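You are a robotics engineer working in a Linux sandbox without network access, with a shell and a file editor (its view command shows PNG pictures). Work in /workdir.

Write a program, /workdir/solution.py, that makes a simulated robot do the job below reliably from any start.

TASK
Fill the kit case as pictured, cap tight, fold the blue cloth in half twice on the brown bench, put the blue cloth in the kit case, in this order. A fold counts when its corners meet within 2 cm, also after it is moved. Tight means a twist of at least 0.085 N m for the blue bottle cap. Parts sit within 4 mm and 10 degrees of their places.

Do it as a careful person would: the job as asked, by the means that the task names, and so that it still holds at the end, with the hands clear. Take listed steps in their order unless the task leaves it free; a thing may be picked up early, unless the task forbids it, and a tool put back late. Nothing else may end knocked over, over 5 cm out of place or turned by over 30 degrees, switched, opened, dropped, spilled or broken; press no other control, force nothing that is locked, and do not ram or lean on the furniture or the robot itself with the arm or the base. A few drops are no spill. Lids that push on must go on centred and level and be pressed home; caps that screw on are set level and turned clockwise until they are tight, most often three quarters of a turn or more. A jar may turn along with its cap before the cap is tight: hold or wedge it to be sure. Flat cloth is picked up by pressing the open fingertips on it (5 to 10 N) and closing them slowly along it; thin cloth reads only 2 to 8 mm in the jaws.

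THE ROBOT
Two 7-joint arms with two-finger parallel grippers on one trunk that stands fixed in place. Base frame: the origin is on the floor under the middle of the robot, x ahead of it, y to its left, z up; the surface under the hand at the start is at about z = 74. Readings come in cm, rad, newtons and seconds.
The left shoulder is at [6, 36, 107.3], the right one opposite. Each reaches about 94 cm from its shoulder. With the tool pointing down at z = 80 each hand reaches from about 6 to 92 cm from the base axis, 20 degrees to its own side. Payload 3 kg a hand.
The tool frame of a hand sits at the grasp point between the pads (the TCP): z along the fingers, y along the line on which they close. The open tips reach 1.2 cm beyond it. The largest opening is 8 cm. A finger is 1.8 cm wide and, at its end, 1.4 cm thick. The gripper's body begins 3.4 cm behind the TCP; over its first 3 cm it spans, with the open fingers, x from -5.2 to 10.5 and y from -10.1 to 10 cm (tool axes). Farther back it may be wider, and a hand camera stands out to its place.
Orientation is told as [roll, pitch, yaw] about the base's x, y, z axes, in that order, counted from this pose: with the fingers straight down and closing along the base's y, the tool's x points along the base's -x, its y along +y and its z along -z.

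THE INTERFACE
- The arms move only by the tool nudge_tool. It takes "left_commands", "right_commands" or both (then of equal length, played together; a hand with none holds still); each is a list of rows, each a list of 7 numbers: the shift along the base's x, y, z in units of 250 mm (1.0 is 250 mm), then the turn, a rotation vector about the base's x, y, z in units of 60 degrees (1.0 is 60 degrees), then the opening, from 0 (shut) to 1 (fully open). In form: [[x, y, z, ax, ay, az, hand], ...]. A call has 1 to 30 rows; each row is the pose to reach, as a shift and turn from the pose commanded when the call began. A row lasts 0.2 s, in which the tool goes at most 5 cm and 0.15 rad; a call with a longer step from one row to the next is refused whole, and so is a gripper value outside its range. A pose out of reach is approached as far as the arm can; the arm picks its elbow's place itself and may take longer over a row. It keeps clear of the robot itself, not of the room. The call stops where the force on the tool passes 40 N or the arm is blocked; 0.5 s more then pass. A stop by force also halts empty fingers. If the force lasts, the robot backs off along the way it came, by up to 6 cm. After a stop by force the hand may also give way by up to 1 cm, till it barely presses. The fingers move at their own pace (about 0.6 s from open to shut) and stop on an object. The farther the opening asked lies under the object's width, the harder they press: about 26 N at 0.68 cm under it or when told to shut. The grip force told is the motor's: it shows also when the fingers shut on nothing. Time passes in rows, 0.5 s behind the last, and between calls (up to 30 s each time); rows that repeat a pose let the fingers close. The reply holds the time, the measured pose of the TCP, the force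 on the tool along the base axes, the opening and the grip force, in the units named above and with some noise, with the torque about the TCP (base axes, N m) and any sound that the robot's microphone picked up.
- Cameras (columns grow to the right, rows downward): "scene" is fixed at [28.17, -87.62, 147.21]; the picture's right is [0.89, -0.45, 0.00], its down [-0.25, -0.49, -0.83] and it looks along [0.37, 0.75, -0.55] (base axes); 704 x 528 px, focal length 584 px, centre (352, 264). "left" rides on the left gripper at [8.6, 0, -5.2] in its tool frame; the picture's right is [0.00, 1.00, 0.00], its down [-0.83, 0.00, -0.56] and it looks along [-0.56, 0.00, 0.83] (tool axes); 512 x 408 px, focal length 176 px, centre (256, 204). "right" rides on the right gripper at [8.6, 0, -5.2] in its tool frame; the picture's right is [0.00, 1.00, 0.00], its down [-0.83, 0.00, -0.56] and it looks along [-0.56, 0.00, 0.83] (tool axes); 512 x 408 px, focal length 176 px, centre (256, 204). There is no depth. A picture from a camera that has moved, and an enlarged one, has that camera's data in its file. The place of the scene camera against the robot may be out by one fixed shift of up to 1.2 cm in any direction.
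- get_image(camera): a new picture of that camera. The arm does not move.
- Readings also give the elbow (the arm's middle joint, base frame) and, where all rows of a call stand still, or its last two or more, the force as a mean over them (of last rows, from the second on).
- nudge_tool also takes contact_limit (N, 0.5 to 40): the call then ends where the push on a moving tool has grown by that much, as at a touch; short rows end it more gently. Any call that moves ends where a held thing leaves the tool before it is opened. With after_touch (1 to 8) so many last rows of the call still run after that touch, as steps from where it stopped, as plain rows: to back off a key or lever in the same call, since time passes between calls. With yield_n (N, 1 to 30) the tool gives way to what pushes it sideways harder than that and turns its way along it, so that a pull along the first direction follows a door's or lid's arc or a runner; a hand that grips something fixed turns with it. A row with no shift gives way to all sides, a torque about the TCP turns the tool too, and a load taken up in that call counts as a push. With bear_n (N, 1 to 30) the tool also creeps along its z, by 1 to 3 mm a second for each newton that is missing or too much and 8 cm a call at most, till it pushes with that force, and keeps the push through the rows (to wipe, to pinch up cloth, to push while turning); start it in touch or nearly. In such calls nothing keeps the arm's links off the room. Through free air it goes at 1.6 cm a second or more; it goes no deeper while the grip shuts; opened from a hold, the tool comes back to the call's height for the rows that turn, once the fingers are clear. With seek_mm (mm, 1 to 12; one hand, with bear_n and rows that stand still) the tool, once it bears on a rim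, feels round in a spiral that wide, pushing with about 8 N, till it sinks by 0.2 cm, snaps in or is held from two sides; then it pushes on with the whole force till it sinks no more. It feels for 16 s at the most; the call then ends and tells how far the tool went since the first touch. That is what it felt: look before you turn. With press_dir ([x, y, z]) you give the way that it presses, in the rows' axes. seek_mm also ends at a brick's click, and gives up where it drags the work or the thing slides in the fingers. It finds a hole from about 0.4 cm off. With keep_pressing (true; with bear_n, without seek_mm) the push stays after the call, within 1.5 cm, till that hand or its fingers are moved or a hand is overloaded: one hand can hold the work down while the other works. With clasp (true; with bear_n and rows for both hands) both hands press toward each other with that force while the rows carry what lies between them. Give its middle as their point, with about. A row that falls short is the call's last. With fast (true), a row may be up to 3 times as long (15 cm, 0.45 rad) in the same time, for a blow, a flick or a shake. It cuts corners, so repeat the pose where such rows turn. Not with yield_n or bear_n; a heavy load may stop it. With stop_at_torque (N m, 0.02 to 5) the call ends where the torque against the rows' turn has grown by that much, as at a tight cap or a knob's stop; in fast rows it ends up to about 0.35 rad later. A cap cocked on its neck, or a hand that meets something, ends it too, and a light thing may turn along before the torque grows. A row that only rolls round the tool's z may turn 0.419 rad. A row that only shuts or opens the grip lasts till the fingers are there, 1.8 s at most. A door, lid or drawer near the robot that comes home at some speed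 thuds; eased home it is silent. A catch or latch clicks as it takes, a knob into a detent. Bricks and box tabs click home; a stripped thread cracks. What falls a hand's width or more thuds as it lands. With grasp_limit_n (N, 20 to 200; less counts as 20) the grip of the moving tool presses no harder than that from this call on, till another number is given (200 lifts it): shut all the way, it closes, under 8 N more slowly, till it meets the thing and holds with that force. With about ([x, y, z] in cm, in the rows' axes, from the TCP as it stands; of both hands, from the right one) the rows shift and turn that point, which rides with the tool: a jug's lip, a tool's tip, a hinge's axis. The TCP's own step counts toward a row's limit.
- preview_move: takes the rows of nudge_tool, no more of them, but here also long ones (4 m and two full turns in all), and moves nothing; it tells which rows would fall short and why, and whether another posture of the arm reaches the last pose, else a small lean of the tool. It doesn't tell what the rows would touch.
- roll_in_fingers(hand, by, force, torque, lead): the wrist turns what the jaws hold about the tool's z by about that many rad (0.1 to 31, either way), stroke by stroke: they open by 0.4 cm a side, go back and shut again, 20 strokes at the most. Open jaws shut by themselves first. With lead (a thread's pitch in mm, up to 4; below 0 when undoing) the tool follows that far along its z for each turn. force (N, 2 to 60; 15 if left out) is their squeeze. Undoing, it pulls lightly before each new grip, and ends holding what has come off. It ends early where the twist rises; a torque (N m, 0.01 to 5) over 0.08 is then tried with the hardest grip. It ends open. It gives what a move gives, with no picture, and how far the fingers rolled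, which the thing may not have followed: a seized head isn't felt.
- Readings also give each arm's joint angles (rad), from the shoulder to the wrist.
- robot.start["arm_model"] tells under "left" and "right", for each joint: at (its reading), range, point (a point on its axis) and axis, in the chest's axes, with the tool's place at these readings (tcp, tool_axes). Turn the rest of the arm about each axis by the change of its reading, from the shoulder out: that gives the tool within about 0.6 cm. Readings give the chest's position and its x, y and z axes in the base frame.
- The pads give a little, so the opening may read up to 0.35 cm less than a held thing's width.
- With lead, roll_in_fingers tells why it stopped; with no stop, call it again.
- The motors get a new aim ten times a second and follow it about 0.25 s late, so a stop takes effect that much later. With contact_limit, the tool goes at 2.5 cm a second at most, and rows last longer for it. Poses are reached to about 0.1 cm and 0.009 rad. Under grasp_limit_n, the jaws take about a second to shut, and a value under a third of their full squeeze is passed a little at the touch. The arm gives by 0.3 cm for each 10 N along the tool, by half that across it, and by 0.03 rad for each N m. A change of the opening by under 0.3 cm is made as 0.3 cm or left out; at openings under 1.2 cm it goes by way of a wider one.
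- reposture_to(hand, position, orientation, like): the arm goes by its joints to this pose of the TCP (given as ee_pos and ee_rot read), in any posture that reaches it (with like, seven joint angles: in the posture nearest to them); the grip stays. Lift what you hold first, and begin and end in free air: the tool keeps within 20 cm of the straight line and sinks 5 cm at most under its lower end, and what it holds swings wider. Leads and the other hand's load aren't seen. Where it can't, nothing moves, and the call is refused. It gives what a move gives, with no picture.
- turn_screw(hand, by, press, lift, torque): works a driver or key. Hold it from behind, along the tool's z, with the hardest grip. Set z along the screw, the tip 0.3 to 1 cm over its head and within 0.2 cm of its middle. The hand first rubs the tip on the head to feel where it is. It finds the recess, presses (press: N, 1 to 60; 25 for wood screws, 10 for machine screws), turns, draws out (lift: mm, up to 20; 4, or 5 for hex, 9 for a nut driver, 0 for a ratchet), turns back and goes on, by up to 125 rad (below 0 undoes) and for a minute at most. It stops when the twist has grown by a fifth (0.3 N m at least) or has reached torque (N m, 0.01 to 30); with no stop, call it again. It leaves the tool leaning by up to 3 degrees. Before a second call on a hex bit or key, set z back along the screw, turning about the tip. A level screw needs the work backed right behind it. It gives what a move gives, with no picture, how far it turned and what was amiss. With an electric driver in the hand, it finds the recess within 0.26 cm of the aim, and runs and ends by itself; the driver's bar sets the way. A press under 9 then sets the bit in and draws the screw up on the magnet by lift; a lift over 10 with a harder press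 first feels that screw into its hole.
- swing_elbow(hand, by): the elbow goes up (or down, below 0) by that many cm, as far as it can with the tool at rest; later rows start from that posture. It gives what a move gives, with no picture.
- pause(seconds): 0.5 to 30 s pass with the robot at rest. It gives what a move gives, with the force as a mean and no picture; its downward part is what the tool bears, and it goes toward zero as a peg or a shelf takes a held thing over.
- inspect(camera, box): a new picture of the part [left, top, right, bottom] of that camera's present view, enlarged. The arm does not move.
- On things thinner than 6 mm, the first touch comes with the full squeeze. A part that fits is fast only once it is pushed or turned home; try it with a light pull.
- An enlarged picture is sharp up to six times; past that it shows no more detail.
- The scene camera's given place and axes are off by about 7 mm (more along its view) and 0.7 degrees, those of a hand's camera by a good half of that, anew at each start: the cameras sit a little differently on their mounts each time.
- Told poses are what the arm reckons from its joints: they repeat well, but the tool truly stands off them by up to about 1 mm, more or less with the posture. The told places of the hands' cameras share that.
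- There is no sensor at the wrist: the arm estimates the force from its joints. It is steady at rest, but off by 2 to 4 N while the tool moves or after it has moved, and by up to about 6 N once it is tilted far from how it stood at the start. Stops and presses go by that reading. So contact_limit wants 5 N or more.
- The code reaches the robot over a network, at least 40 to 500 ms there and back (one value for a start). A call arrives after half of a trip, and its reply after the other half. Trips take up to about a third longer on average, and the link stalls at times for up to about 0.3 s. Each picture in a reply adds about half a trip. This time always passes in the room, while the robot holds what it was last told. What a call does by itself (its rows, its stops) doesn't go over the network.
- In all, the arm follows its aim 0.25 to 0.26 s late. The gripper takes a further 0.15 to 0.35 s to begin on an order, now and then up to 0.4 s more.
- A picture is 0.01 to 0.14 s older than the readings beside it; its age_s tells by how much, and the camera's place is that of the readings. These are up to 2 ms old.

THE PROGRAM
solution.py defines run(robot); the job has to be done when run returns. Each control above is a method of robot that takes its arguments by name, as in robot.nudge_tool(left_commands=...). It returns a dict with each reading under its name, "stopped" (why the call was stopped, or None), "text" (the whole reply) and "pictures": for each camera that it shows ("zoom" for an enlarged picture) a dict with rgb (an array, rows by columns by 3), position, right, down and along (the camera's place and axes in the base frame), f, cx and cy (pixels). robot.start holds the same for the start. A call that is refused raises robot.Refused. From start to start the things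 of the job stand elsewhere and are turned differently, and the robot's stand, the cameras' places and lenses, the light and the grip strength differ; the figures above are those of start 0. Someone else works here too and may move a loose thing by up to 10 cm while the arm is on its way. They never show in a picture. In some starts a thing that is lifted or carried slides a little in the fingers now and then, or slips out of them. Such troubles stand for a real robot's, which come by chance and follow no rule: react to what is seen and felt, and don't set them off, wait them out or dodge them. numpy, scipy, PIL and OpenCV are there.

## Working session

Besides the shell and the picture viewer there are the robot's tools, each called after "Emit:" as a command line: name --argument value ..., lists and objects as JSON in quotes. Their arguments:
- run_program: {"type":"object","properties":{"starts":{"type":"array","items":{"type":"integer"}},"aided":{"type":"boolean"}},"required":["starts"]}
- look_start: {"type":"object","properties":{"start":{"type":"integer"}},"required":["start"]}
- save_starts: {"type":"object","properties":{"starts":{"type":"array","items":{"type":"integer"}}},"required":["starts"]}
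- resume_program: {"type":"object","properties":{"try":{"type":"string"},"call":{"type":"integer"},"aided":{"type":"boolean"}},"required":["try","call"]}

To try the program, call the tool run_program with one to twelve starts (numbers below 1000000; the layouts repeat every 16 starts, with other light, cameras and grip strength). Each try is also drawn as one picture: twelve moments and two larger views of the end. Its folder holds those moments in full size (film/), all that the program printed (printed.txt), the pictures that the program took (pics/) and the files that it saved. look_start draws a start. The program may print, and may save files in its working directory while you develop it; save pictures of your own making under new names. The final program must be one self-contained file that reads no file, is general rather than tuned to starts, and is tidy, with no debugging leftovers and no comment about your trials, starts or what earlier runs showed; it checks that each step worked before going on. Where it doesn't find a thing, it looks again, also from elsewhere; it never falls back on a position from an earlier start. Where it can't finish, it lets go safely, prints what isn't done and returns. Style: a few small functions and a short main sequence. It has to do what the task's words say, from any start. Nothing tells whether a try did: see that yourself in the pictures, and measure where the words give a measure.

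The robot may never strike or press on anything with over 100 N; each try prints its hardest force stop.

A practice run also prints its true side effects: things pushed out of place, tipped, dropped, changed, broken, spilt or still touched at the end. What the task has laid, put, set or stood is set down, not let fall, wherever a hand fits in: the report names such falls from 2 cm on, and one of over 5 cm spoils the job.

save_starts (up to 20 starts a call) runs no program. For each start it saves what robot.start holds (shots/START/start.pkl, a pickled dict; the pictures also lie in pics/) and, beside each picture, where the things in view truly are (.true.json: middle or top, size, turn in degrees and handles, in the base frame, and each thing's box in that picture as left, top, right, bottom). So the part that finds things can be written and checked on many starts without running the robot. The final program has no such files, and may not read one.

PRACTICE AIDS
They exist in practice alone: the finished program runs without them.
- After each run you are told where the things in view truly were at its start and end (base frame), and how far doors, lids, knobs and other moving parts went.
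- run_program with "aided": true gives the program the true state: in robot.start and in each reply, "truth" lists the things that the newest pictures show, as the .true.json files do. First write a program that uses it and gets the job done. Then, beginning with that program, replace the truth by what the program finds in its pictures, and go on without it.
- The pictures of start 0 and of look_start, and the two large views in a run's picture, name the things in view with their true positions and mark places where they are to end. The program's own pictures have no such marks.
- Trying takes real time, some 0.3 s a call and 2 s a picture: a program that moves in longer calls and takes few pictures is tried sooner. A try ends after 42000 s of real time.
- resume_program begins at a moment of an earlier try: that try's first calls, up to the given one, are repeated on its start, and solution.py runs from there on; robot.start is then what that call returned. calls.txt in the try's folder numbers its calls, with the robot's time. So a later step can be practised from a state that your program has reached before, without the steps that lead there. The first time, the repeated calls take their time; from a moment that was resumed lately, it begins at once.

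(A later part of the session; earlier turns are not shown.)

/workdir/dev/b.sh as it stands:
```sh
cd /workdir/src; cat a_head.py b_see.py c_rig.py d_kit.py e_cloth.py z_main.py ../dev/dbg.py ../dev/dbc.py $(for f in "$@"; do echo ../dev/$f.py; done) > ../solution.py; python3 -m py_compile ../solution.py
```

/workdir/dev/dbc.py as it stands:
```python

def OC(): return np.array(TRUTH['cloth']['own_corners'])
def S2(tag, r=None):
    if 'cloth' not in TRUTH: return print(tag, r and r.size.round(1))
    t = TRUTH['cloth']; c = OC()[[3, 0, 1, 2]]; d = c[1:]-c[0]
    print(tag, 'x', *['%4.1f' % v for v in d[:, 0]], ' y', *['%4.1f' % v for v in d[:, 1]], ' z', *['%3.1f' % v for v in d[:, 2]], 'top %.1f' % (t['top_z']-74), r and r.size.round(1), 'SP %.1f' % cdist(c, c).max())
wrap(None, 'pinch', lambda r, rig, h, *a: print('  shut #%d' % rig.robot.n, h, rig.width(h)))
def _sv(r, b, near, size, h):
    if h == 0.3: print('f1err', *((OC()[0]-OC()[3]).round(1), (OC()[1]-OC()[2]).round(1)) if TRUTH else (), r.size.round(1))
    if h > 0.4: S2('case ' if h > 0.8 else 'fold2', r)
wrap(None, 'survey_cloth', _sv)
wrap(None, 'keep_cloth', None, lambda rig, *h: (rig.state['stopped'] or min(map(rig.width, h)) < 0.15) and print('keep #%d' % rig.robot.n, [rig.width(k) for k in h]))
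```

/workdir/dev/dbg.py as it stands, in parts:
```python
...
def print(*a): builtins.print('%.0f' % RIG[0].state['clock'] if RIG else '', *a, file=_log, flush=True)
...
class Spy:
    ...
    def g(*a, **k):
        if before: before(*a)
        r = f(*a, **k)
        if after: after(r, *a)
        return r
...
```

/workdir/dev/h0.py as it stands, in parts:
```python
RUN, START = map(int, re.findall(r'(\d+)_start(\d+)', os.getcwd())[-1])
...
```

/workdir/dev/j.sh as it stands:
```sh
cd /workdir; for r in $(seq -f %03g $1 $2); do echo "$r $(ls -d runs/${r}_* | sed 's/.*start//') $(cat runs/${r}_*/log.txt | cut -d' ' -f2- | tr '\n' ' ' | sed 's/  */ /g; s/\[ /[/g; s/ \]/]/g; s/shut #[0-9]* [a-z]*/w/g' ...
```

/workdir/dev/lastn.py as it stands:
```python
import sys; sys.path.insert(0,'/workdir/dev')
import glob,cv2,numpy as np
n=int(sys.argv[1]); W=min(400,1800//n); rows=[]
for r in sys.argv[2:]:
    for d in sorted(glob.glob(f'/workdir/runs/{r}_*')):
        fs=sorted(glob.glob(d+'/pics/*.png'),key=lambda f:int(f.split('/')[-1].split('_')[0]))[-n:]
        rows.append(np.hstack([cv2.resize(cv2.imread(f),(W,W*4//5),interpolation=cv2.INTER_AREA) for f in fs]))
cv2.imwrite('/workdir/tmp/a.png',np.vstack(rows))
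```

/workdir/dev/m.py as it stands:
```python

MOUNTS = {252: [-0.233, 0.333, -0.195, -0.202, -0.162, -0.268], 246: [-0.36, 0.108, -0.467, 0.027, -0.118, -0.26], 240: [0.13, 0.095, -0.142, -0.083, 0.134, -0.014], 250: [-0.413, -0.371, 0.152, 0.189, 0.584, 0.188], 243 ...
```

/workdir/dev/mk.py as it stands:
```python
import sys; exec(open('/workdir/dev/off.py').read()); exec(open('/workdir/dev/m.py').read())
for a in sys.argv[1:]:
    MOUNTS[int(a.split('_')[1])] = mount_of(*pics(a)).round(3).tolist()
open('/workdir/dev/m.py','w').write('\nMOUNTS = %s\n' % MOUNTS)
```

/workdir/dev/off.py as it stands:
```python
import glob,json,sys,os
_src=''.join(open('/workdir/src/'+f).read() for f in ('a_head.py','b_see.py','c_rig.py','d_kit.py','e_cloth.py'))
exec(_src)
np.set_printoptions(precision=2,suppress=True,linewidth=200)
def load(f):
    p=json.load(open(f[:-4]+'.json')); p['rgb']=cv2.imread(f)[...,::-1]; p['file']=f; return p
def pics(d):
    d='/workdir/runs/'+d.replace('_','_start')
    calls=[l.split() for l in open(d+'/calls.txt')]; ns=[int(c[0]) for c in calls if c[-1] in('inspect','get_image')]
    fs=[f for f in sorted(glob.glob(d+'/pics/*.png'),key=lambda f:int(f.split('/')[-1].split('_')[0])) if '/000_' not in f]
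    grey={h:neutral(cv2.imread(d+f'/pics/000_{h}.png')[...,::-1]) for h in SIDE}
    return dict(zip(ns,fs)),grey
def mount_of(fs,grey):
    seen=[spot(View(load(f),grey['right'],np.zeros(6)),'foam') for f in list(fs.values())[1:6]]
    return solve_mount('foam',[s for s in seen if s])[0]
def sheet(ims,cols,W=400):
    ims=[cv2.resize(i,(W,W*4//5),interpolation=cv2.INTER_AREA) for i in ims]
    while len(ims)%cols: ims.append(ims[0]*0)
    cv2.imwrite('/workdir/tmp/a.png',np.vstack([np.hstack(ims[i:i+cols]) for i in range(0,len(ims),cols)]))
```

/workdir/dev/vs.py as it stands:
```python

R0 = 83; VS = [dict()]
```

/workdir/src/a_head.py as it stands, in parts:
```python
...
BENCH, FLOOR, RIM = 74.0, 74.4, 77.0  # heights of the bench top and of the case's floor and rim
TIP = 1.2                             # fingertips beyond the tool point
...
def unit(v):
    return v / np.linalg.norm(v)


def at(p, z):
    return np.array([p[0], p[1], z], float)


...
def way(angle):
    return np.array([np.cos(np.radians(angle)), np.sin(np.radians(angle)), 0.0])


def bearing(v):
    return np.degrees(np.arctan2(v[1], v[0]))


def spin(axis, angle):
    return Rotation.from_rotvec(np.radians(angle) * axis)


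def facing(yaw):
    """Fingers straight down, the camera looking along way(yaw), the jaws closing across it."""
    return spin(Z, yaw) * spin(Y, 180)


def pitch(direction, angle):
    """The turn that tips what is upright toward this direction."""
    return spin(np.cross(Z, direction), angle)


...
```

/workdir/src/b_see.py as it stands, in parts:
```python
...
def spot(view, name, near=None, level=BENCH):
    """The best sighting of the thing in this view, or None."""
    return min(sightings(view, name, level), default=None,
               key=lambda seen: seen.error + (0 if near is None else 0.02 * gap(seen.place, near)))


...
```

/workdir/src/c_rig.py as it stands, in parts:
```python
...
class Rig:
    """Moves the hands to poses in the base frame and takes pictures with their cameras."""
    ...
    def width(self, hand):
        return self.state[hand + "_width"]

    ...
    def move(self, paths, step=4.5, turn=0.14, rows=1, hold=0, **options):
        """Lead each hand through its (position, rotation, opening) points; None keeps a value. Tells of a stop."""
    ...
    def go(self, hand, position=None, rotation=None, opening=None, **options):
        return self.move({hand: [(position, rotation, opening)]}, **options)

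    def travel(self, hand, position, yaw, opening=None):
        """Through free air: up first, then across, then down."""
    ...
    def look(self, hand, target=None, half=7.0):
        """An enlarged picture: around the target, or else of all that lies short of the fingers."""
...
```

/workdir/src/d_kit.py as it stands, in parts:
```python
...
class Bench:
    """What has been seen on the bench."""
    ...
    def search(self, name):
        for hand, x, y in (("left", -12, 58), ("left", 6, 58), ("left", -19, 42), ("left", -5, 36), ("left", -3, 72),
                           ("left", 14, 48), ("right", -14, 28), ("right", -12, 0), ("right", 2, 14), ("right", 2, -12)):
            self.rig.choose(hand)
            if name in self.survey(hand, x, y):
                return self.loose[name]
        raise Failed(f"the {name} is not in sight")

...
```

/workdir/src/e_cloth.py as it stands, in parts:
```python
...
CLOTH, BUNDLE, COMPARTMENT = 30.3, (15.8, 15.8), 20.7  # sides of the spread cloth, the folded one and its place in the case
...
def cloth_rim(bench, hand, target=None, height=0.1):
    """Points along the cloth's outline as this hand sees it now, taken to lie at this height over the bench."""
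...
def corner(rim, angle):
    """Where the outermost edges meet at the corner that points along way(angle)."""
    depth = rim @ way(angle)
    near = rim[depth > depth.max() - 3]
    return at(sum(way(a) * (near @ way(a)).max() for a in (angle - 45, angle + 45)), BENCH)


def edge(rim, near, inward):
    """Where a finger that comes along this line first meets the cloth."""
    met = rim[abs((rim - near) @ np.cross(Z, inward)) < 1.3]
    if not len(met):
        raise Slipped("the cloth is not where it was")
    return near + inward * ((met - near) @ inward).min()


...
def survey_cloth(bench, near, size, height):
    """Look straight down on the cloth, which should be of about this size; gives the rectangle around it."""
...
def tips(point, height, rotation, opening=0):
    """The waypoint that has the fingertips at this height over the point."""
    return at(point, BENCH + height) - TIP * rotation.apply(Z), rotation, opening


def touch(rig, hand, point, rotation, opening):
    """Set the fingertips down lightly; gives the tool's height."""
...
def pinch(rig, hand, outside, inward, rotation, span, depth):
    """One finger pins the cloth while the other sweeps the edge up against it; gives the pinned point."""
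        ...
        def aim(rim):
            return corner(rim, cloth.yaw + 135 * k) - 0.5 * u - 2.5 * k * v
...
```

View /workdir/tmp/a.png

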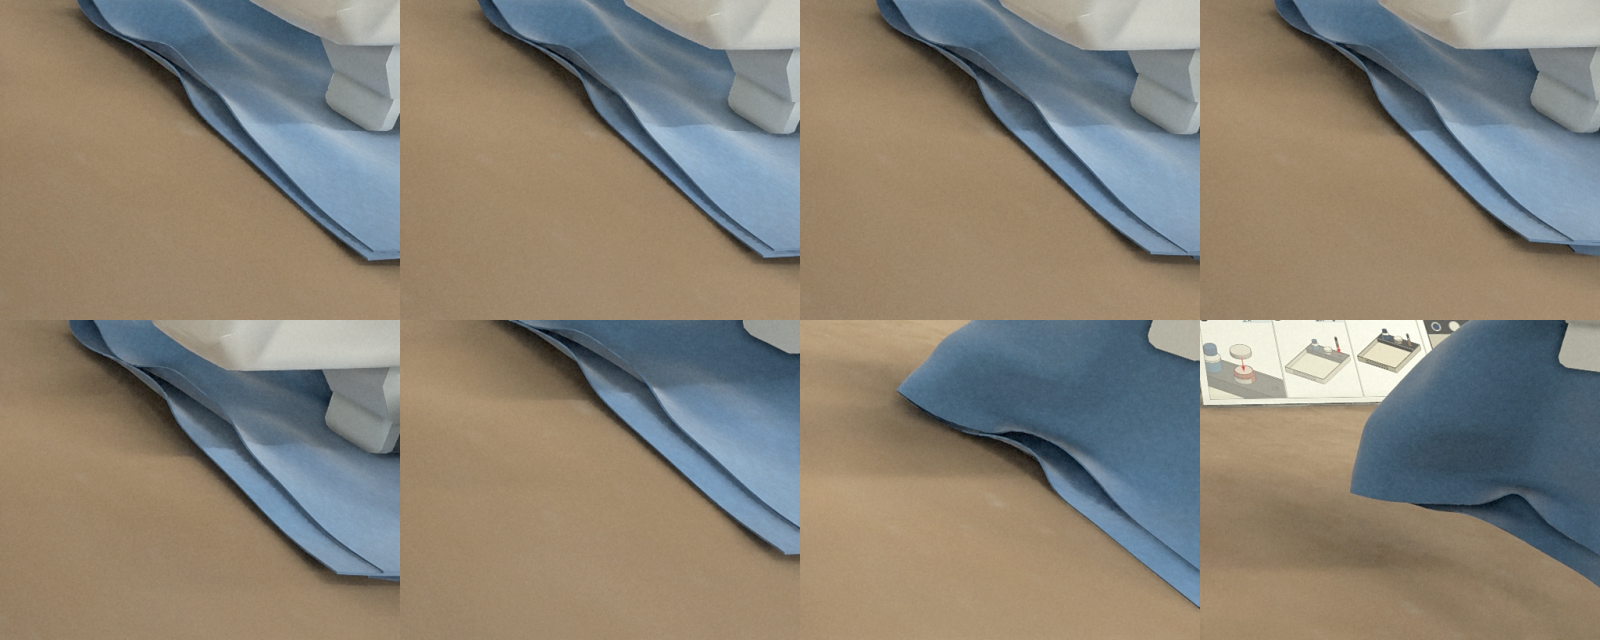

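```bash
cd /workdir; for f in $(grep -l "('end'\|('diag'" runs/*/log.txt); do echo $f $(grep -A30 -i variant $f | grep -E "variant|shut|SP" | tail -n 12 | cut -d' ' -f2- | sed 's/  */ /g' | grep -E "variant|shut|case|fold2" | sed -n '1p;$p' | tr '\n' ' ' | cut -c1-200) $(grep shut $f | tail -1 | awk '{print $NF}'); done; f=$(grep -l "('end'" runs/*/log.txt | head -1); grep -n -A22 "'end'" $(dirname $f)/solution.py | head -50 | cut -c1-200
```

```text
runs/026_start144/log.txt shut 0.37 0.48 shut 0.3 0.3
runs/026_start160/log.txt shut 0.23 0.49 shut 0.67 0.67
runs/026_start48/log.txt shut 0.22 0.22 shut 0.62 0.62
runs/026_start64/log.txt shut 0.22 0.22 shut 0.4 0.4
runs/027_start0/log.txt shut 0.24 0.24 shut 0.41 0.41
runs/027_start112/log.txt shut 0.23 0.24 shut 0.29 0.29
runs/027_start16/log.txt shut 0.23 0.2 shut 0.48 0.48
runs/027_start96/log.txt shut 0.23 0.23 shut 0.3 0.3
runs/037_start0/log.txt variant {} {} ('end', 2, 8) case x -2.0 -2.0 -1.5 y 2.6 3.8 6.5 z 0.1 0.1 1.5 top 5.2 0.2 SP 6.8 75.54
runs/037_start100/log.txt variant {} {} ('diag', 3.5, 8) case x -0.5 1.0 1.5 y 0.6 6.0 5.7 z 0.0 0.5 0.4 top 4.9 0.23 SP 6.1 75.52
runs/037_start116/log.txt variant {} {} ('diag', 3.5, 5) shut 0.0 75.55 75.55
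runs/037_start16/log.txt variant {} {} ('end', 2, 5, 6) case x -0.4 2.9 4.2 y 0.5 -6.1 0.3 z 0.0 0.2 0.1 top 4.1 0.28 SP 7.4 75.43
runs/037_start32/log.txt variant {} {} ('diag', 3.5, 8) case x -1.1 2.9 0.3 y -0.3 2.3 1.4 z 0.1 0.0 0.0 top 5.6 0.21 SP 4.8 75.50
runs/037_start48/log.txt variant {} {} ('diag', 3.5, 5) case x -7.9 -5.7 -3.1 y -14.0 -14.8 -19.8 z -0.8 -0.1 -0.8 top 5.5 0.31 SP 20.1 75.58
runs/037_start68/log.txt variant {} {} ('end', 2, 8) shut 0.2 0.0 75.34 75.35 75.35
runs/037_start84/log.txt variant {} {} ('end', 2, 5, 6) case x -0.8 3.8 1.6 y 0.6 0.5 0.3 z 0.0 0.6 0.2 top 4.2 0.25 SP 4.6 75.50
180:        d, e = {'end': (-v, u*(t@u-s)+v*(k@v).max()), 'crease': (v, u*(t@u-s)+v*(k@v).min())}[kind]
181-        R = facing(y); b = pinch({h: e}, d, {h: R}, O, 18/O, .15)[h]
182-    Z(h); S2('  grip')
183-    end = b+case-(4.5, 0)-mid; L = 2*(mid-b)@d+4
184-    g.move({h: [tip(b, 3, R), tip(b+d*4, L+5, R), tip(end+d*6, L+5, R)]}, step=1.5); g.zoom('scene', g.pos(h)-8*UP, 18)
185-    g.move({h: [tip(end+d*6, L-1, R), tip(end+d*2, 5, R), tip(end, 1, R)]}, step=1.2)
186-    g.move({h: [tip(end-d*(1 if len(par) > 1 else 0), 1, R, 4)]}, rows=4, hold=2)
187-    g.move({h: [tip(end-d, 6, R, 4), (P(case-(1, 0), 88), facing(0), 8)]}, step=1.5); Z(h); S2('case ')
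188-def run(robot):
189-    setup(robot)
190-    print('variant', VARS[VAR])
191-    fold1s(*VARS[VAR][0]); flip(); carry2(*VARS[VAR][1])
192:VARS = [(f, c) for f in ((4.5, 3.5), (5, 6)) for c in (('corner', 3), ('vertex', 3), ('M', 3), ('end', 5, 7), ('end', 6.5, 5), ('crease', 8, 7.5))]
```

```bash
cd /workdir; sh dev/j.sh 72 81 | cut -c1-330
```

```text
072 252 fold2 x 0.2 -0.1 0.2 y 0.0 -0.1 -0.6 z 0.6 0.8 0.9 top 4.1 [15.3 15.2] SP 1.1 [37.9 9.1 74.1] 
073 246 fold2 x 1.2 0.8 0.1 y 0.4 0.4 -0.2 z 0.4 0.4 0.4 top 3.3 [16.1 15.6] SP 1.3 [33.2 12. 74.1] 
074 252 fold2 x 0.2 -0.1 0.2 y 0.0 -0.1 -0.6 z 0.6 0.8 0.9 top 4.1 [15.5 15.4] SP 1.1 [37.9 9.1 74.1] w 0.43 pinched [37.6 9.3 74.1] [0.1 0.1 0.5] [0.2 0.3 -0.4] [0.5 0.9 0.9] up3 [37.6 8.9 74.1] [0.1 0.2 0.6] [0.3 0.3 -0.6] [0.6 0.6 0.7] hang [41.4 -21.1 74.1] [-1.1 -1.3 -1.7] [1.1 2. 2.1] [1.9 2.6 3.9] rim [41. -23.1 74.7] [-1
075 246 fold2 x 1.2 0.8 0.1 y 0.4 0.4 -0.2 z 0.4 0.4 0.4 top 3.3 [16.4 15.9] SP 1.3 [33.2 12. 74.1] w 0.33 pinched [32.9 12.5 74.1] [1. 0.7 0.2] [0.9 0.9 -0.2] [0.4 0.4 0.5] up3 [33. 12. 74.1] [1. 0.8 0.1] [1. 0.8 -0.5] [0.4 0.4 0.3] hang [34.4 -15.8 76.4] [1.1 1.1 0.1] [0.7 0.8 1.3] [-0.5 0. 1.4] rim [34.1 -19.6 77.1] [0.5 0.6 
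076 252 {'depth': 0.35} F [-1.0, -3.0, 4.6] z 75.46 w 0.47 hang [0. 0.5 0.1] [2.1 2.5 2.9] [1.1 1.3 3.] SP 4.2 free [-0.5 -0.2 -0.3] [-0.6 -0.7 -1.9] [0.5 0.7 0.8] SP 2.1 
077 252 {'tilt': -1.5} F [-0.2, -3.1, 6.9] z 75.44 w 0.43 hang [0.5 1. 0.5] [2. 3.9 4.1] [-0.3 0.5 2.1] SP 4.6 free [0.1 0.4 -0.1] [0.5 -0.1 -1.6] [0.4 1.3 1.2] SP 2.3 
078 252 {'tilt': 1.5} F [0.2, -3.7, 5.7] z 75.65 w 0.65 hang [0.9 1.2 1.1] [1.4 2.2 2.2] [0.1 0.6 1.8] SP 3.0 free [0.1 0.6 0.4] [-0.3 -0.2 -1.5] [0.6 1. 0.9] SP 1.8 
079 252 {'s': 5.5} F [-0.3, -2.3, 3.2] z 75.50 w 0.34 hang [0.5 0.7 0.5] [1.2 2.2 2.3] [-0.1 0.3 1.8] SP 3.0 free [0.1 0.4 0.2] [0.1 0.1 -1.3] [0.2 0.5 0.6] SP 1.5 
080 252 {'span': 5.5} F [-1.8, -2.3, 6.0] z 75.53 w 1.08 hang [9.5 9.5 3.9] [9.5 8.9 3.1] [0.6 1. 3.2] SP 13.4 free [9.9 10. 1.6] [5.8 4.4 -3.7] [-1.3 3.3 0.9] SP 12.8 
081 252 {'span': 4, 'tilt': -2} F [-1.3, -3.3, 3.5] z 75.45 w 0.74 hang [5.8 6. 0.4] [16. 15.6 5.1] [0. 0.8 3.] SP 17.0 free [9.9 11.3 -4.8] [8.6 7.2 -4.4] [-0.5 1.7 1.5] SP 19.8 
```

```bash
cd /workdir; cat > dev/d2.py <<'E'
import sys,glob,re,numpy as np
def P(l): 
    m=re.search(r' x (.*) y (.*) z (.*) top (\S+) .*SP (\S+)',l); return [np.array(g.split(),float) for g in m.groups()]
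f=lambda a:' '.join('%4.1f'%v for v in a)
for run in sys.argv[1:]:
  rows=[]
  for d in glob.glob(f'/workdir/runs/{run}_*'):
    L=open(d+'/log.txt').read().split('\n'); v=''.join(l.split('variant')[1] for l in L if 'variant' in l).replace("'",'').replace(' ','')
    S=[l for l in L if ' SP ' in l]; C=[l for l in S if 'case' in l]; B=[l for l in S if 'fold2' in l]; sh=[l.split()[-1] for l in L if '  shut' in l]
    if not C or not B: rows.append(f"{v} {d.split('start')[1]} -- {sh}"); continue
    b,c=P(B[-1]),P(C[-1]); rows.append(f"{v} {d.split('start')[1]} B{f(b[0])} |{f(b[1])} {b[4][0]} D{f(c[0]-b[0])} |{f(c[1]-b[1])} {c[4][0]} w{' '.join(sh[-2:])}")
  print('\n'.join(sorted(rows)))
E
python3 dev/d2.py 071 082
```

```text
 209 -- []
 228 B-0.6 -0.2  0.6 | 0.5  0.5  0.0 1.4 D-0.6 -0.1 -0.6 |-0.4 -0.4 -1.3 2.0 w0.34 0.33
 229 B-0.4 -0.2  0.4 | 0.3  0.7  0.1 1.2 D-0.5 -0.2 -0.5 |-0.2 -0.5 -1.2 1.6 w0.89 0.37
 236 B-0.2  0.2  1.1 | 0.5  0.9  0.2 1.4 D-0.6  0.0 -0.8 |-0.5 -0.5 -1.3 1.7 w0.78 0.36
 238 B 0.9 -0.6 -0.4 | 0.4  0.0 -0.3 1.6 D-0.9  0.2  0.0 |-0.1  0.0 -0.8 1.5 w0.84 0.33
 256 B-0.1  0.1  0.5 | 0.4  2.0  1.0 2.1 D-0.3  0.0 -0.5 |-0.2 -0.4 -0.6 1.8 w0.35 0.35
 258 B-0.6 -0.3  0.4 | 0.1  1.5  0.9 1.7 D-0.3 -0.2 -0.5 |-0.2 -0.1 -0.6 1.7 w0.97 0.39
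 262 B-0.5 -0.4  0.0 | 0.4  1.5  0.8 1.7 D 0.0  0.4  0.3 |-0.2  0.1 -0.5 1.8 w0.42 0.48
 263 B-0.5 -0.3  0.4 | 0.5  0.5  0.3 1.1 D-0.2 -0.2 -0.1 |-0.4 -0.7 -0.2 1.1 w0.26 0.45
 269 B-0.3  0.1 -0.1 | 0.3  1.0  0.1 1.2 D-0.7 -0.6 -0.7 |-0.4 -1.0 -1.7 1.9 w0.33 0.33
 271 B-0.4  1.0  0.2 | 0.4  1.1  0.3 1.6 D-0.7 -1.2 -0.7 |-0.4 -1.1 -1.7 1.7 w0.34 0.34
 3 B-0.2  0.2  0.6 | 0.0  2.4  2.0 2.5 D-0.1 -0.6 -2.0 |-0.1 -1.0 -3.0 2.6 w0.31 0.41
{s3:4.5} 17 B-1.0 -1.1 -0.2 | 0.3  0.9  0.6 1.8 D-0.7 -0.3 -0.7 |-0.4 -1.1 -2.0 1.8 w0.5 0.5
{s3:4.5} 19 B 0.6  0.8  0.0 | 0.0  0.0 -0.8 1.4 D-0.3  0.3  0.1 |-0.1  0.0 -0.6 1.7 w0.44 0.64
{s3:4.5} 21 B 0.2  0.0 -0.1 | 0.2  0.4  0.1 0.8 D 0.1  0.1  0.0 |-0.3 -0.6 -1.5 1.6 w0.32 0.44
{s3:4.5} 28 B-0.5 -0.3  0.0 | 0.4  1.5  0.9 1.7 D 0.2  0.2 -0.1 |-0.4 -0.1 -1.1 1.7 w0.31 0.59
{s3:4.5} 30 B 0.3  0.9  0.3 | 0.2  1.2  0.3 1.6 D-0.1 -0.1 -0.1 |-0.1 -0.9 -1.3 1.4 w0.83 0.42
{s3:4.5} 31 -- ['0.0', '0.19', '0.23', '1.06']
{s3:5.5} 0 B 0.3  1.0  0.2 | 0.6  0.8  0.0 1.3 D-0.5 -0.5  0.2 |-0.7 -0.8 -1.0 1.4 w0.38 0.48
{s3:5.5} 10 B 0.2 -0.1  0.1 | 0.5  0.7  0.2 1.0 D-0.5  0.2 -0.2 |-0.5 -0.6 -1.3 1.4 w0.34 0.35
{s3:5.5} 12 B 0.5 -0.2  0.0 | 0.4  1.6  1.3 1.6 D 0.1  1.1 -0.4 |-0.4 -1.8 -4.5 3.4 w0.34 0.29
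{s3:5.5} 3 B 0.6  0.9  0.3 | 0.5  0.5  0.1 1.5 D-0.3  0.0  0.1 |-0.6 -0.6 -1.3 1.4 w0.31 0.53
{s3:5.5} 4 B 0.8  0.2  0.0 | 0.6  0.5  0.2 1.0 D-0.3  0.4  0.2 |-0.4 -0.2 -1.1 1.3 w0.3 0.37
{s3:5.5} 7 B 0.2 -0.7 -1.2 | 0.9  0.6  0.0 2.5 D-1.0 -1.4 -2.1 | 0.7  0.2 -2.5 4.8 w0.26 0.42
```

```bash
cd /workdir; python3 dev/mk.py 082_31 082_0 082_21; cat > dev/h7.py <<'E'

def peek(rig, tag):
    rig.look('right', rig.pose('right')[0] - 2 * Z, 12)
    c = OC()[[3, 0, 1, 2]]; print(tag, *(c[1:] - c[0]).T, 'SP %.1f' % cdist(c, c).max())
def pinch2(rig, hand, outside, inward, rotation, span, depth, most):
    pin = outside + span * inward
    z = touch(rig, hand, pin - span / 2 * inward, rotation, span) - depth
    h = z + depth - TIP - BENCH
    def pose(w, drop):
        turn = pitch(inward, -min(np.degrees(drop / max(w, 0.1)), most, most * w))
        return at(pin, z - TIP) + turn.apply(TIP * Z - w / 2 * inward), turn * rotation, w
    r = rig.move({hand: [pose(span, h)] + [pose(w, h) for w in np.linspace(span, 0, 2 + int(2 * span))]}, hold=3, contact_limit=25)
    print('h %.2f' % h, rig.state[hand + '_contact_force'], r[:10])
    rig.go(hand, at(pin, z + depth + 0.3), rotation, 0, hold=2); print('w', rig.width(hand))
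    return pin
def run(robot):
    V = dict(s=5, span=8, depth=0.2, most=6, e=0.3, lean=45); V.update(VS[(RUN - R0) % len(VS)]); print(VS[(RUN - R0) % len(VS)])
    rig = Rig(robot); bench = Bench(rig); bench.foam = spot(rig.look('right'), 'foam')
    yaw, bundle = bench.foam.yaw, survey_cloth(bench, bench.foam.place + (-14, 38, 0), BUNDLE, 0.5)
    u, v, taken = way(bundle.yaw), way(bundle.yaw + 90), facing(bundle.yaw)
    near = corner(bundle.rim, bundle.yaw + 135) + V['s'] * u - CLOTH / 2 * v
    rig.travel('right', at(near + 2 * v, 86), bundle.yaw, V['span'])
    pin = pinch2(rig, 'right', edge(cloth_rim(bench, 'right', near, 0.8), near, v) - V['e'] * v, v, taken, V['span'], V['depth'], V['most'])
    home, rotation, trail = bench.foam.place - 13.35 * way(yaw), facing(yaw), way(yaw + 90)
    end = home + spin(Z, yaw - bundle.yaw).apply(pin - bundle.middle) - P['far'] * trail; L = 8 - V['span']
    R = lambda a: pitch(trail, min(a, V['lean'])) * rotation
    rig.move({"right": [tips(pin, 3, taken), tips(pin + 2.5 * v, 11.5 + L, taken)]}, step=1.5); peek(rig, 'hang')
    rig.move({"right": [tips(end + (16.5 + L) * trail, 11.5 + L, R(60))]}, step=1.5); peek(rig, 'lean')
    rig.move({"right": [tips(end + (14 + L) * trail, 8, R(45)), tips(end + (12.5 + L) * trail, 6, R(35)), tips(end + 5 * trail, 5, R(30)), tips(end + trail, 3, R(15)), tips(end, 2.4, R(12))]}, step=1.2)
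    rig.go("right", *tips(end - 3 * trail, 2.4, R(12), 7), rows=4, hold=2)
    rig.go("right", *tips(end - 3 * trail, 12, rotation, 7), step=1.5); peek(rig, 'free')
E
echo "
R0 = 84; VS = [dict(lean=60), dict(lean=60, span=6), dict(lean=60)]" > dev/vs.py; sh dev/b.sh m h0 vs h7; for s in 0 21 7; do grep inspect runs/082_start$s/calls.txt | tail -9 | cut -d' ' -f1 | tr '\n' ' '; echo; done
```

```text
68 70 82 85 88 90 102 105 108 
70 72 84 87 89 91 102 105 108 
117 125 130 132 134 136 149 152 155 
```

Emit:
resume_program --try "082_start12" --call 87 --aided true

```text
start 12: the program ran to its end; ended at 253 s after 20 calls; force stops 0; side effects: none; picture: runs/084_start12/film.png
truly, at the start (base frame, cm): silver dip bottle middle [64.6, 27.9, 77.6], turned -18.0 degrees; red polish pot middle [48.7, 21.5, 76.1], turned 161.0 degrees; round brush middle [70.7, 20.5, 79.2], turned 67.0 degrees; blue bottle cap middle [58.5, 32.6, 74.8], turned -101.0 degrees; white pot lid middle [44.9, 28.4, 74.5], turned -148.0 degrees; blue cloth middle [49.7, -7.0, 74.0], its own corners [[31.3, 5.4, 74.1], [37.2, -24.3, 74.1], [67.1, -18.9, 74.1], [61.2, 10.8, 74.1]], 100% lying open; brown bench top [64.0, -7.0, 74.0], turned -90.0 degrees; kit case top [46.0, -37.0, 74.4], turned -90.0 degrees; brush block middle [70.7, 20.5, 75.2], turned -113.0 degrees; care kit leaflet middle [84.4, -12.3, 87.3], turned -87.0 degrees; kit case middle [49.0, -37.0, 75.5], turned -90.0 degrees
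truly, at the end (base frame, cm): silver dip bottle middle [64.6, 27.9, 77.6], turned -18.0 degrees; red polish pot middle [48.7, 21.5, 76.1], turned 161.0 degrees; round brush middle [70.7, 20.5, 79.2], turned 67.0 degrees; blue bottle cap middle [58.5, 32.6, 74.8], turned -101.0 degrees; white pot lid middle [44.9, 28.4, 74.5], turned -148.0 degrees; blue cloth middle [46.0, -36.1, 75.3], its own corners [[39.3, -30.0, 74.6], [38.9, -28.6, 75.3], [38.7, -29.9, 75.2], [39.2, -29.7, 74.5]], 24% lying open; brown bench top [64.0, -7.0, 74.0], turned -90.0 degrees; kit case top [46.0, -37.0, 74.4], turned -90.0 degrees; kit case middle [49.0, -37.0, 75.5], turned -90.0 degrees
```

Emit:
resume_program --try "082_start12" --call 87 --aided true

```text
start 12: the program ran to its end; ended at 252 s after 20 calls; force stops 0; side effects: none; picture: runs/085_start12/film.png
truly, at the start (base frame, cm): silver dip bottle middle [64.6, 27.9, 77.6], turned -18.0 degrees; red polish pot middle [48.7, 21.5, 76.1], turned 161.0 degrees; round brush middle [70.7, 20.5, 79.2], turned 67.0 degrees; blue bottle cap middle [58.5, 32.6, 74.8], turned -101.0 degrees; white pot lid middle [44.9, 28.4, 74.5], turned -148.0 degrees; blue cloth middle [49.7, -7.0, 74.0], its own corners [[31.3, 5.4, 74.1], [37.2, -24.3, 74.1], [67.1, -18.9, 74.1], [61.2, 10.8, 74.1]], 100% lying open; brown bench top [64.0, -7.0, 74.0], turned -90.0 degrees; kit case top [46.0, -37.0, 74.4], turned -90.0 degrees; brush block middle [70.7, 20.5, 75.2], turned -113.0 degrees; care kit leaflet middle [84.4, -12.3, 87.3], turned -87.0 degrees; kit case middle [49.0, -37.0, 75.5], turned -90.0 degrees
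truly, at the end (base frame, cm): silver dip bottle middle [64.6, 27.9, 77.6], turned -18.0 degrees; red polish pot middle [48.7, 21.5, 76.1], turned 161.0 degrees; round brush middle [70.7, 20.5, 79.2], turned 67.0 degrees; blue bottle cap middle [58.5, 32.6, 74.8], turned -101.0 degrees; white pot lid middle [44.9, 28.4, 74.5], turned -148.0 degrees; blue cloth middle [46.0, -36.9, 75.0], its own corners [[39.2, -29.4, 74.5], [39.0, -29.4, 74.7], [38.2, -30.8, 74.9], [40.5, -29.4, 74.5]], 27% lying open; brown bench top [64.0, -7.0, 74.0], turned -90.0 degrees; kit case top [46.0, -37.0, 74.4], turned -90.0 degrees; kit case middle [49.0, -37.0, 75.5], turned -90.0 degrees
```

Emit:
resume_program --try "082_start7" --call 113 --aided true

```text
start 7: the program ran to its end; ended at 288 s after 22 calls; force stops 0; side effects: none; picture: runs/086_start7/film.png
truly, at the start (base frame, cm): silver dip bottle middle [37.9, 48.3, 77.6], turned 138.0 degrees; red polish pot middle [33.7, 35.4, 76.1], turned 39.0 degrees; round brush middle [59.0, 23.6, 79.2], turned 81.0 degrees; blue bottle cap middle [48.4, 21.5, 74.8], turned -63.0 degrees; white pot lid middle [31.5, 24.7, 74.5], turned -101.0 degrees; blue cloth middle [36.0, 3.5, 74.0], its own corners [[19.8, 18.6, 74.1], [20.9, -11.6, 74.1], [51.3, -11.0, 74.1], [50.1, 19.2, 74.1]], 100% lying open; brown bench top [54.0, 3.0, 74.0], turned -90.0 degrees; kit case top [36.0, -27.0, 74.4], turned -90.0 degrees; care kit leaflet middle [76.8, -5.4, 87.3], turned -91.0 degrees; brush block middle [59.0, 23.6, 75.2], turned -99.0 degrees; kit case middle [39.0, -27.0, 75.5], turned -90.0 degrees
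truly, at the end (base frame, cm): silver dip bottle middle [37.9, 48.3, 77.6], turned 138.0 degrees; red polish pot middle [33.7, 35.4, 76.1], turned 39.0 degrees; round brush middle [59.0, 23.6, 79.2], turned 81.0 degrees; blue bottle cap middle [48.4, 21.5, 74.8], turned -63.0 degrees; white pot lid middle [31.5, 24.7, 74.5], turned -101.0 degrees; blue cloth middle [36.0, -27.6, 75.2], its own corners [[28.8, -22.1, 74.5], [30.0, -20.0, 74.5], [28.6, -20.6, 74.5], [29.0, -21.9, 74.5]], 25% lying open; brown bench top [54.0, 3.0, 74.0], turned -90.0 degrees; kit case top [36.0, -27.0, 74.4], turned -90.0 degrees; kit case middle [39.0, -27.0, 75.5], turned -90.0 degrees
```

```bash
cd /workdir; sh dev/j.sh 84 86
```

```text
084 12 {'lean': 60} fold2 x 0.5 -0.2 0.0 y 0.4 1.6 1.3 z 0.0 0.2 0.4 top 2.7 [16.3 16.] SP 1.6 h 0.31 [-1.6, 1.1, 1.2] stopped in w 0.4 hang [0.6 0.5 0.4] [0.5 2.9 2.8] [0.4 -0.4 0.9] SP 3.0 lean [0.7 1.2 0.7] [0.4 1.9 2.3] [0.3 -1.2 0.] SP 2.5 free [0.1 -0.3 -0.5] [-0.3 1.1 -0.2] [0.1 0.8 0.7] SP 1.6 
085 12 {'lean': 60, 'span': 6} fold2 x 0.5 -0.2 0.0 y 0.4 1.6 1.3 z 0.0 0.2 0.4 top 2.7 [16.4 16.] SP 1.6 h 0.33 [-1.6, 2.5, 0.2] stopped in w 0.25 hang [-0.4 -0.8 -2.1] [1.8 4. 4.] [0.1 0.5 2.8] SP 5.3 lean [-0.4 0.3 -0.2] [0.5 2.6 3.6] [-0.3 -0.2 1.2] SP 3.8 free [-1.3 -1.5 -2.3] [0. 0. -1.4] [0. 0.2 0.4] SP 2.7 
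086 7 {'lean': 60} fold2 x 0.3 -0.2 -0.1 y 0.5 1.8 1.7 z 0.0 0.3 0.4 top 2.7 [15.9 16.8] SP 1.8 h 0.26 [0.7, -1.0, 1.7] stopped in w 0.37 hang [0.3 0. -0.1] [0.9 3. 3.2] [0.2 -0.9 0.5] SP 3.2 lean [0.4 0.9 0.7] [0.4 1.9 2.7] [0.2 -1.5 -0.6] SP 2.9 free [-0.2 1. -0.4] [-0.2 1.9 1.3] [0. 0. 0.] SP 2.4 
```

```bash
cd /workdir; cat > dev/h8.py <<'E'

def run(robot):
    rig = Rig(robot); bench = Bench(rig); rig.aim['left'] = (*rig.pose('left'), 0); p, R = rig.pose('left')
    rig.look('left', p, 6); print(p, rig.width('left'))
    for o, dz in ((2, 0), (2, 0.3), (2, 0.6)):
        if rig.width('left') < 0.7: break
        rig.move({'left': [(p + dz * Z, None, o)] * 3 + [(None, None, 0)] * 3}); print(rig.width('left')); rig.look('left', p, 6)
    rig.move({'left': [tips(p, 3, R), tips(p + 5 * Y, 9, R)]}, step=1.5); rig.look('left', p, 12); print(rig.width('left'), OC())
E
sh dev/b.sh m h0 h8
```

```text
(no output)
```

Emit:
resume_program --try "082_start31" --call 88 --aided true

```text
start 31: the program ran to its end; ended at 174 s after 11 calls; force stops 0; side effects: silver cloth is still touched; picture: runs/087_start31/film.png
truly, at the start (base frame, cm): silver dip bottle middle [58.3, 35.1, 77.6], turned 6.0 degrees; red polish pot middle [40.8, 33.1, 76.1], turned 111.0 degrees; round brush middle [58.0, 19.9, 79.2], turned 88.0 degrees; blue bottle cap middle [33.4, 16.9, 74.8], turned -130.0 degrees; white pot lid middle [25.6, 20.6, 74.5], turned 136.0 degrees; blue cloth middle [41.8, -2.0, 74.0], its own corners [[24.9, 12.4, 74.1], [27.4, -17.7, 74.1], [57.7, -15.8, 74.1], [55.2, 14.3, 74.1]], 100% lying open; brown bench top [54.0, -2.0, 74.0], turned -90.0 degrees; kit case top [36.0, -32.0, 74.4], turned -90.0 degrees; care kit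 leaflet middle [73.2, -14.8, 87.3], turned -95.0 degrees; brush block middle [58.0, 19.9, 75.2], turned -92.0 degrees; kit case middle [39.0, -32.0, 75.5], turned -90.0 degrees
truly, at the end (base frame, cm): silver dip bottle middle [58.3, 35.1, 77.6], turned 6.0 degrees; red polish pot middle [40.8, 33.1, 76.1], turned 111.0 degrees; round brush middle [58.0, 19.9, 79.2], turned 88.0 degrees; blue bottle cap middle [33.4, 16.9, 74.8], turned -130.0 degrees; white pot lid middle [25.6, 20.6, 74.5], turned 136.0 degrees; blue cloth middle [37.7, -0.4, 76.2], its own corners [[31.4, 13.5, 74.3], [34.5, -11.6, 82.6], [35.1, -13.2, 80.3], [30.5, 13.4, 74.1]], 41% lying open; kit case top [36.0, -32.0, 74.4], turned -90.0 degrees; kit case middle [39.0, -32.0, 75.5], turned -90.0 degrees; brush block middle [58.0, 19.9, 75.2], turned -92.0 degrees; care kit leaflet middle [73.2, -14.8, 87.3], turned -95.0 degrees
```

```bash
cd /workdir; sh dev/j.sh 87 87; python3 dev/lastn.py 4 087
```

```text
087 31 [38.03 -12.21 75.59] 1.06 0.99 0.91 0.95 0.95 [[31.4 13.5 74.3] [33.9 -11.5 83.1] [35.1 -13.2 80.4] [30.5 13.4 74.1]] 
```

View /workdir/tmp/a.png

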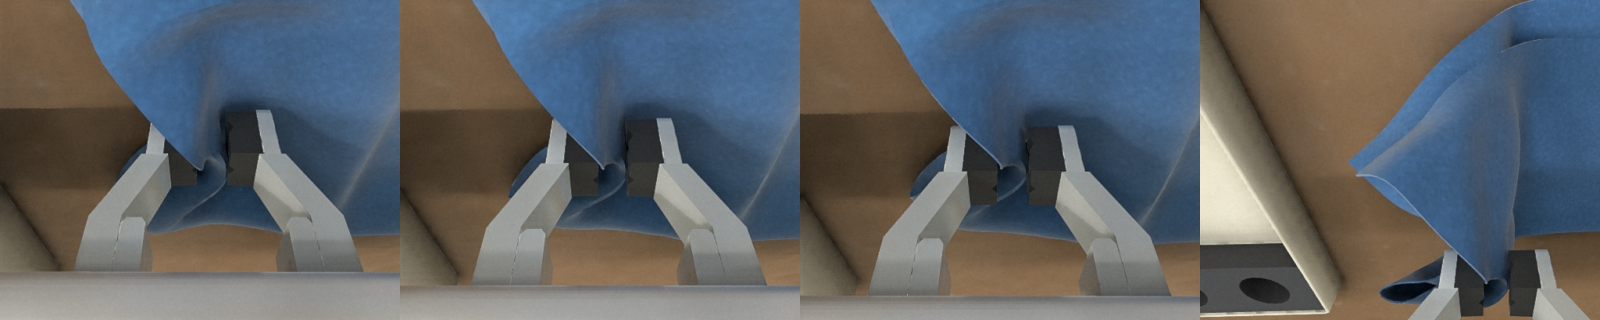

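```bash
cd /workdir; cat > tmp/w.py <<'E'
import glob,re
from collections import defaultdict
out=defaultdict(list)
for d in sorted(glob.glob('/workdir/runs/0[4-8]*')):
    try: L=open(d+'/log.txt').read().split('\n'); src=open(d+'/solution.py').read()
    except: continue
    i=[k for k,l in enumerate(L) if 'f1err' in l]
    if not i: continue
    R=L[i[0]:]; sh=[l.split()[-1] for l in R if 'shut' in l and 'left' in l]; B=[l.split()[-1] for l in R if 'fold2' in l and 'SP' in l]
    v=''.join(l.split('variant')[1] for l in L if 'variant' in l).replace("'",'').replace(' ','')
    if sh: out[d.split('/')[-1][:3]+v[:30]].append('%s:%s'%('/'.join(sh),B[min(1,len(B)-1)] if B else 'X'))
for k,v in out.items(): print(k,*sorted(v))
E
python3 tmp/w.py
```

```text
0440 75.33/STOP/75.32/75.30:X
0446 75.25/75.31/75.33/75.26:X
0448 75.38/75.37/75.35/75.36:X
04410 75.37/75.33:X
0442 75.33/75.31/75.32/75.37:X
0444 75.29/STOP/75.34/75.35:X
048{} 0.38:0.9
048{skew:-5,wide:0.3} 0.35:1.5
048{skew:-5,wide:0.3,H3:3.5} 0.49:7.2
048{skew:-5,wide:0.3,O3:6.5,H3:2. 0.35:1.8
048{skew:-5,wide:0.3,s3:6,H3:2.5} 0.44:1.0
048{skew:-5,wide:0.3,s3:9,H3:2.5} 0.3:1.4
048{H3:3.5} 0.55:1.1
048{H3:3.5,lean3:-25} 0.35:1.3
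048{O3:6.5,H3:2.5} 0.32:1.1
048{s3:6,H3:2.5} 0.32:1.6
048{s3:9,H3:2.5} 0.49:1.5
050{s2:6.5} 0.26:1.1 0.26:2.7 0.27:2.5 0.28:1.9 0.38:1.1 1.02:1.5
050{s2:5.5} 0.26:2.1 0.27:1.7 0.27:2.1 0.27:4.6 1.16:21.2
051 0.32:4.4 0.35:1.1 0.48:1.6 0.51:2.2
064 0.32:1.5 0.32:2.2 0.34:1.0 0.36:2.0 0.93:1.8 1.08:1.6
068 0.22:1.5 0.33:1.2 0.35:1.0 0.35:1.1 0.36:0.8 0.38:1.2 0.41:1.4 0.45:1.0 0.45:1.3 0.48:1.6 0.4:1.1 1.11:1.1
071 0.26:1.1 0.31:2.5 0.33:1.2 0.34:1.4 0.34:1.6 0.35:2.1 0.42:1.7 0.78:1.4 0.84:1.6 0.89:1.2 0.97:1.7
082{s3:5.5} 0.31:1.5 0.34:1.0 0.34:1.6 0.38:1.3 0.3:1.0 0.41:1.8
082{s3:4.5} 0.31:1.7 0.32:0.8 0.44:1.4 0.5:1.8 0.83:1.6 1.06:X
```

```bash
cd /workdir; cat > dev/h8.py <<'E'

def run(robot):
    rig = Rig(robot); bench = Bench(rig); rig.aim['left'] = (*rig.pose('left'), 0); p, R = rig.pose('left')
    more, side = [(1.3, 0), (0, -1.3)][RUN % 2]
    v = unit(at(R.apply(Y), 0)); u = np.cross(v, Z); span = 5 + more; rotation = facing(bearing(u))
    rig.go('left', *tips(p - 2.5 * v, 1, R, 5), rows=3, hold=2)
    pin = pinch(rig, 'left', p - 5 * v + side * u, v, R, span, 0.12); rig.look('left', p, 6)
    radius = 10.7 - more
    def swing(centre, *stages):
        rig.move({"left": [tips(centre - radius * way(angle)[0] * v, 0.45 + radius * way(angle)[1], pitch(v, lean) * rotation) for angle, lean in stages]}, step=1.5)
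    hinge = p + 11 * v + side * u
    swing(hinge, (15, -10), (30, -25), (50, -35), (70, -35), (90, -30)); rig.look('left', p, 12); print(rig.width('left'), OC()[1] - OC()[2])
    swing(hinge, (110, -20), (130, -10), (150, 0), (165, 5), (176, 10))
    end = rig.aim["left"][0]
    rig.go("left", end + 2 * v + 0.2 * Z, rotation, 4, rows=4, hold=2)
    rig.move({"left": [tips(end + out * v, height, rotation, 4) for out, height in ((4 + more, 1.2), (4 + more, 4), (0, 11))]}, step=1.2); rig.look('left'); S2('end')
E
sh dev/b.sh m h0 h8
```

```text
(no output)
```

Emit:
resume_program --try "082_start31" --call 88 --aided true

```text
start 31: the program ran to its end; ended at 189 s after 15 calls; force stops 0; side effects: none; picture: runs/088_start31/film.png
truly, at the start (base frame, cm): silver dip bottle middle [58.3, 35.1, 77.6], turned 6.0 degrees; red polish pot middle [40.8, 33.1, 76.1], turned 111.0 degrees; round brush middle [58.0, 19.9, 79.2], turned 88.0 degrees; blue bottle cap middle [33.4, 16.9, 74.8], turned -130.0 degrees; white pot lid middle [25.6, 20.6, 74.5], turned 136.0 degrees; blue cloth middle [41.8, -2.0, 74.0], its own corners [[24.9, 12.4, 74.1], [27.4, -17.7, 74.1], [57.7, -15.8, 74.1], [55.2, 14.3, 74.1]], 100% lying open; brown bench top [54.0, -2.0, 74.0], turned -90.0 degrees; kit case top [36.0, -32.0, 74.4], turned -90.0 degrees; care kit leaflet middle [73.2, -14.8, 87.3], turned -95.0 degrees; brush block middle [58.0, 19.9, 75.2], turned -92.0 degrees; kit case middle [39.0, -32.0, 75.5], turned -90.0 degrees
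truly, at the end (base frame, cm): silver dip bottle middle [58.3, 35.1, 77.6], turned 6.0 degrees; red polish pot middle [40.8, 33.1, 76.1], turned 111.0 degrees; blue bottle cap middle [33.4, 16.9, 74.8], turned -130.0 degrees; white pot lid middle [25.6, 20.6, 74.5], turned 136.0 degrees; blue cloth middle [37.6, 6.0, 74.5], its own corners [[31.2, 13.6, 74.1], [31.3, 13.5, 75.0], [30.2, 12.2, 75.1], [30.6, 13.4, 74.1]], 27% lying open; kit case top [36.0, -32.0, 74.4], turned -90.0 degrees; kit case middle [39.0, -32.0, 75.5], turned -90.0 degrees; care kit leaflet middle [73.2, -14.8, 87.3], turned -95.0 degrees
```

Emit:
resume_program --try "082_start31" --call 88 --aided true

```text
start 31: the program ran to its end; ended at 188 s after 15 calls; force stops 0; side effects: none; picture: runs/089_start31/film.png
truly, at the start (base frame, cm): silver dip bottle middle [58.3, 35.1, 77.6], turned 6.0 degrees; red polish pot middle [40.8, 33.1, 76.1], turned 111.0 degrees; round brush middle [58.0, 19.9, 79.2], turned 88.0 degrees; blue bottle cap middle [33.4, 16.9, 74.8], turned -130.0 degrees; white pot lid middle [25.6, 20.6, 74.5], turned 136.0 degrees; blue cloth middle [41.8, -2.0, 74.0], its own corners [[24.9, 12.4, 74.1], [27.4, -17.7, 74.1], [57.7, -15.8, 74.1], [55.2, 14.3, 74.1]], 100% lying open; brown bench top [54.0, -2.0, 74.0], turned -90.0 degrees; kit case top [36.0, -32.0, 74.4], turned -90.0 degrees; care kit leaflet middle [73.2, -14.8, 87.3], turned -95.0 degrees; brush block middle [58.0, 19.9, 75.2], turned -92.0 degrees; kit case middle [39.0, -32.0, 75.5], turned -90.0 degrees
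truly, at the end (base frame, cm): red polish pot middle [40.8, 33.1, 76.1], turned 111.0 degrees; blue bottle cap middle [33.4, 16.9, 74.8], turned -130.0 degrees; white pot lid middle [25.6, 20.6, 74.5], turned 136.0 degrees; blue cloth middle [37.3, 6.2, 74.6], its own corners [[31.1, 13.6, 74.2], [31.4, 14.1, 74.6], [30.9, 13.8, 74.8], [30.5, 13.4, 74.1]], 26% lying open; brown bench top [54.0, -2.0, 74.0], turned -90.0 degrees; kit case top [36.0, -32.0, 74.4], turned -90.0 degrees; kit case middle [39.0, -32.0, 75.5], turned -90.0 degrees; care kit leaflet middle [73.2, -14.8, 87.3], turned -95.0 degrees
```

```bash
cd /workdir; sh dev/j.sh 88 89; python3 dev/lastn.py 3 088 089
```

```text
088 31  w 0.3 0.3 [-1.5 0.3 1.1] end x 0.6 0.7 -0.4 y 0.2 0.1 -1.2 z 0.0 0.9 1.0 top 3.1 None SP 2.0 
089 31  w 0.27 0.27 [-1.3 1. 4.4] end x 0.6 0.9 0.4 y 0.2 0.7 0.4 z 0.1 0.5 0.7 top 3.5 None SP 1.2 
```

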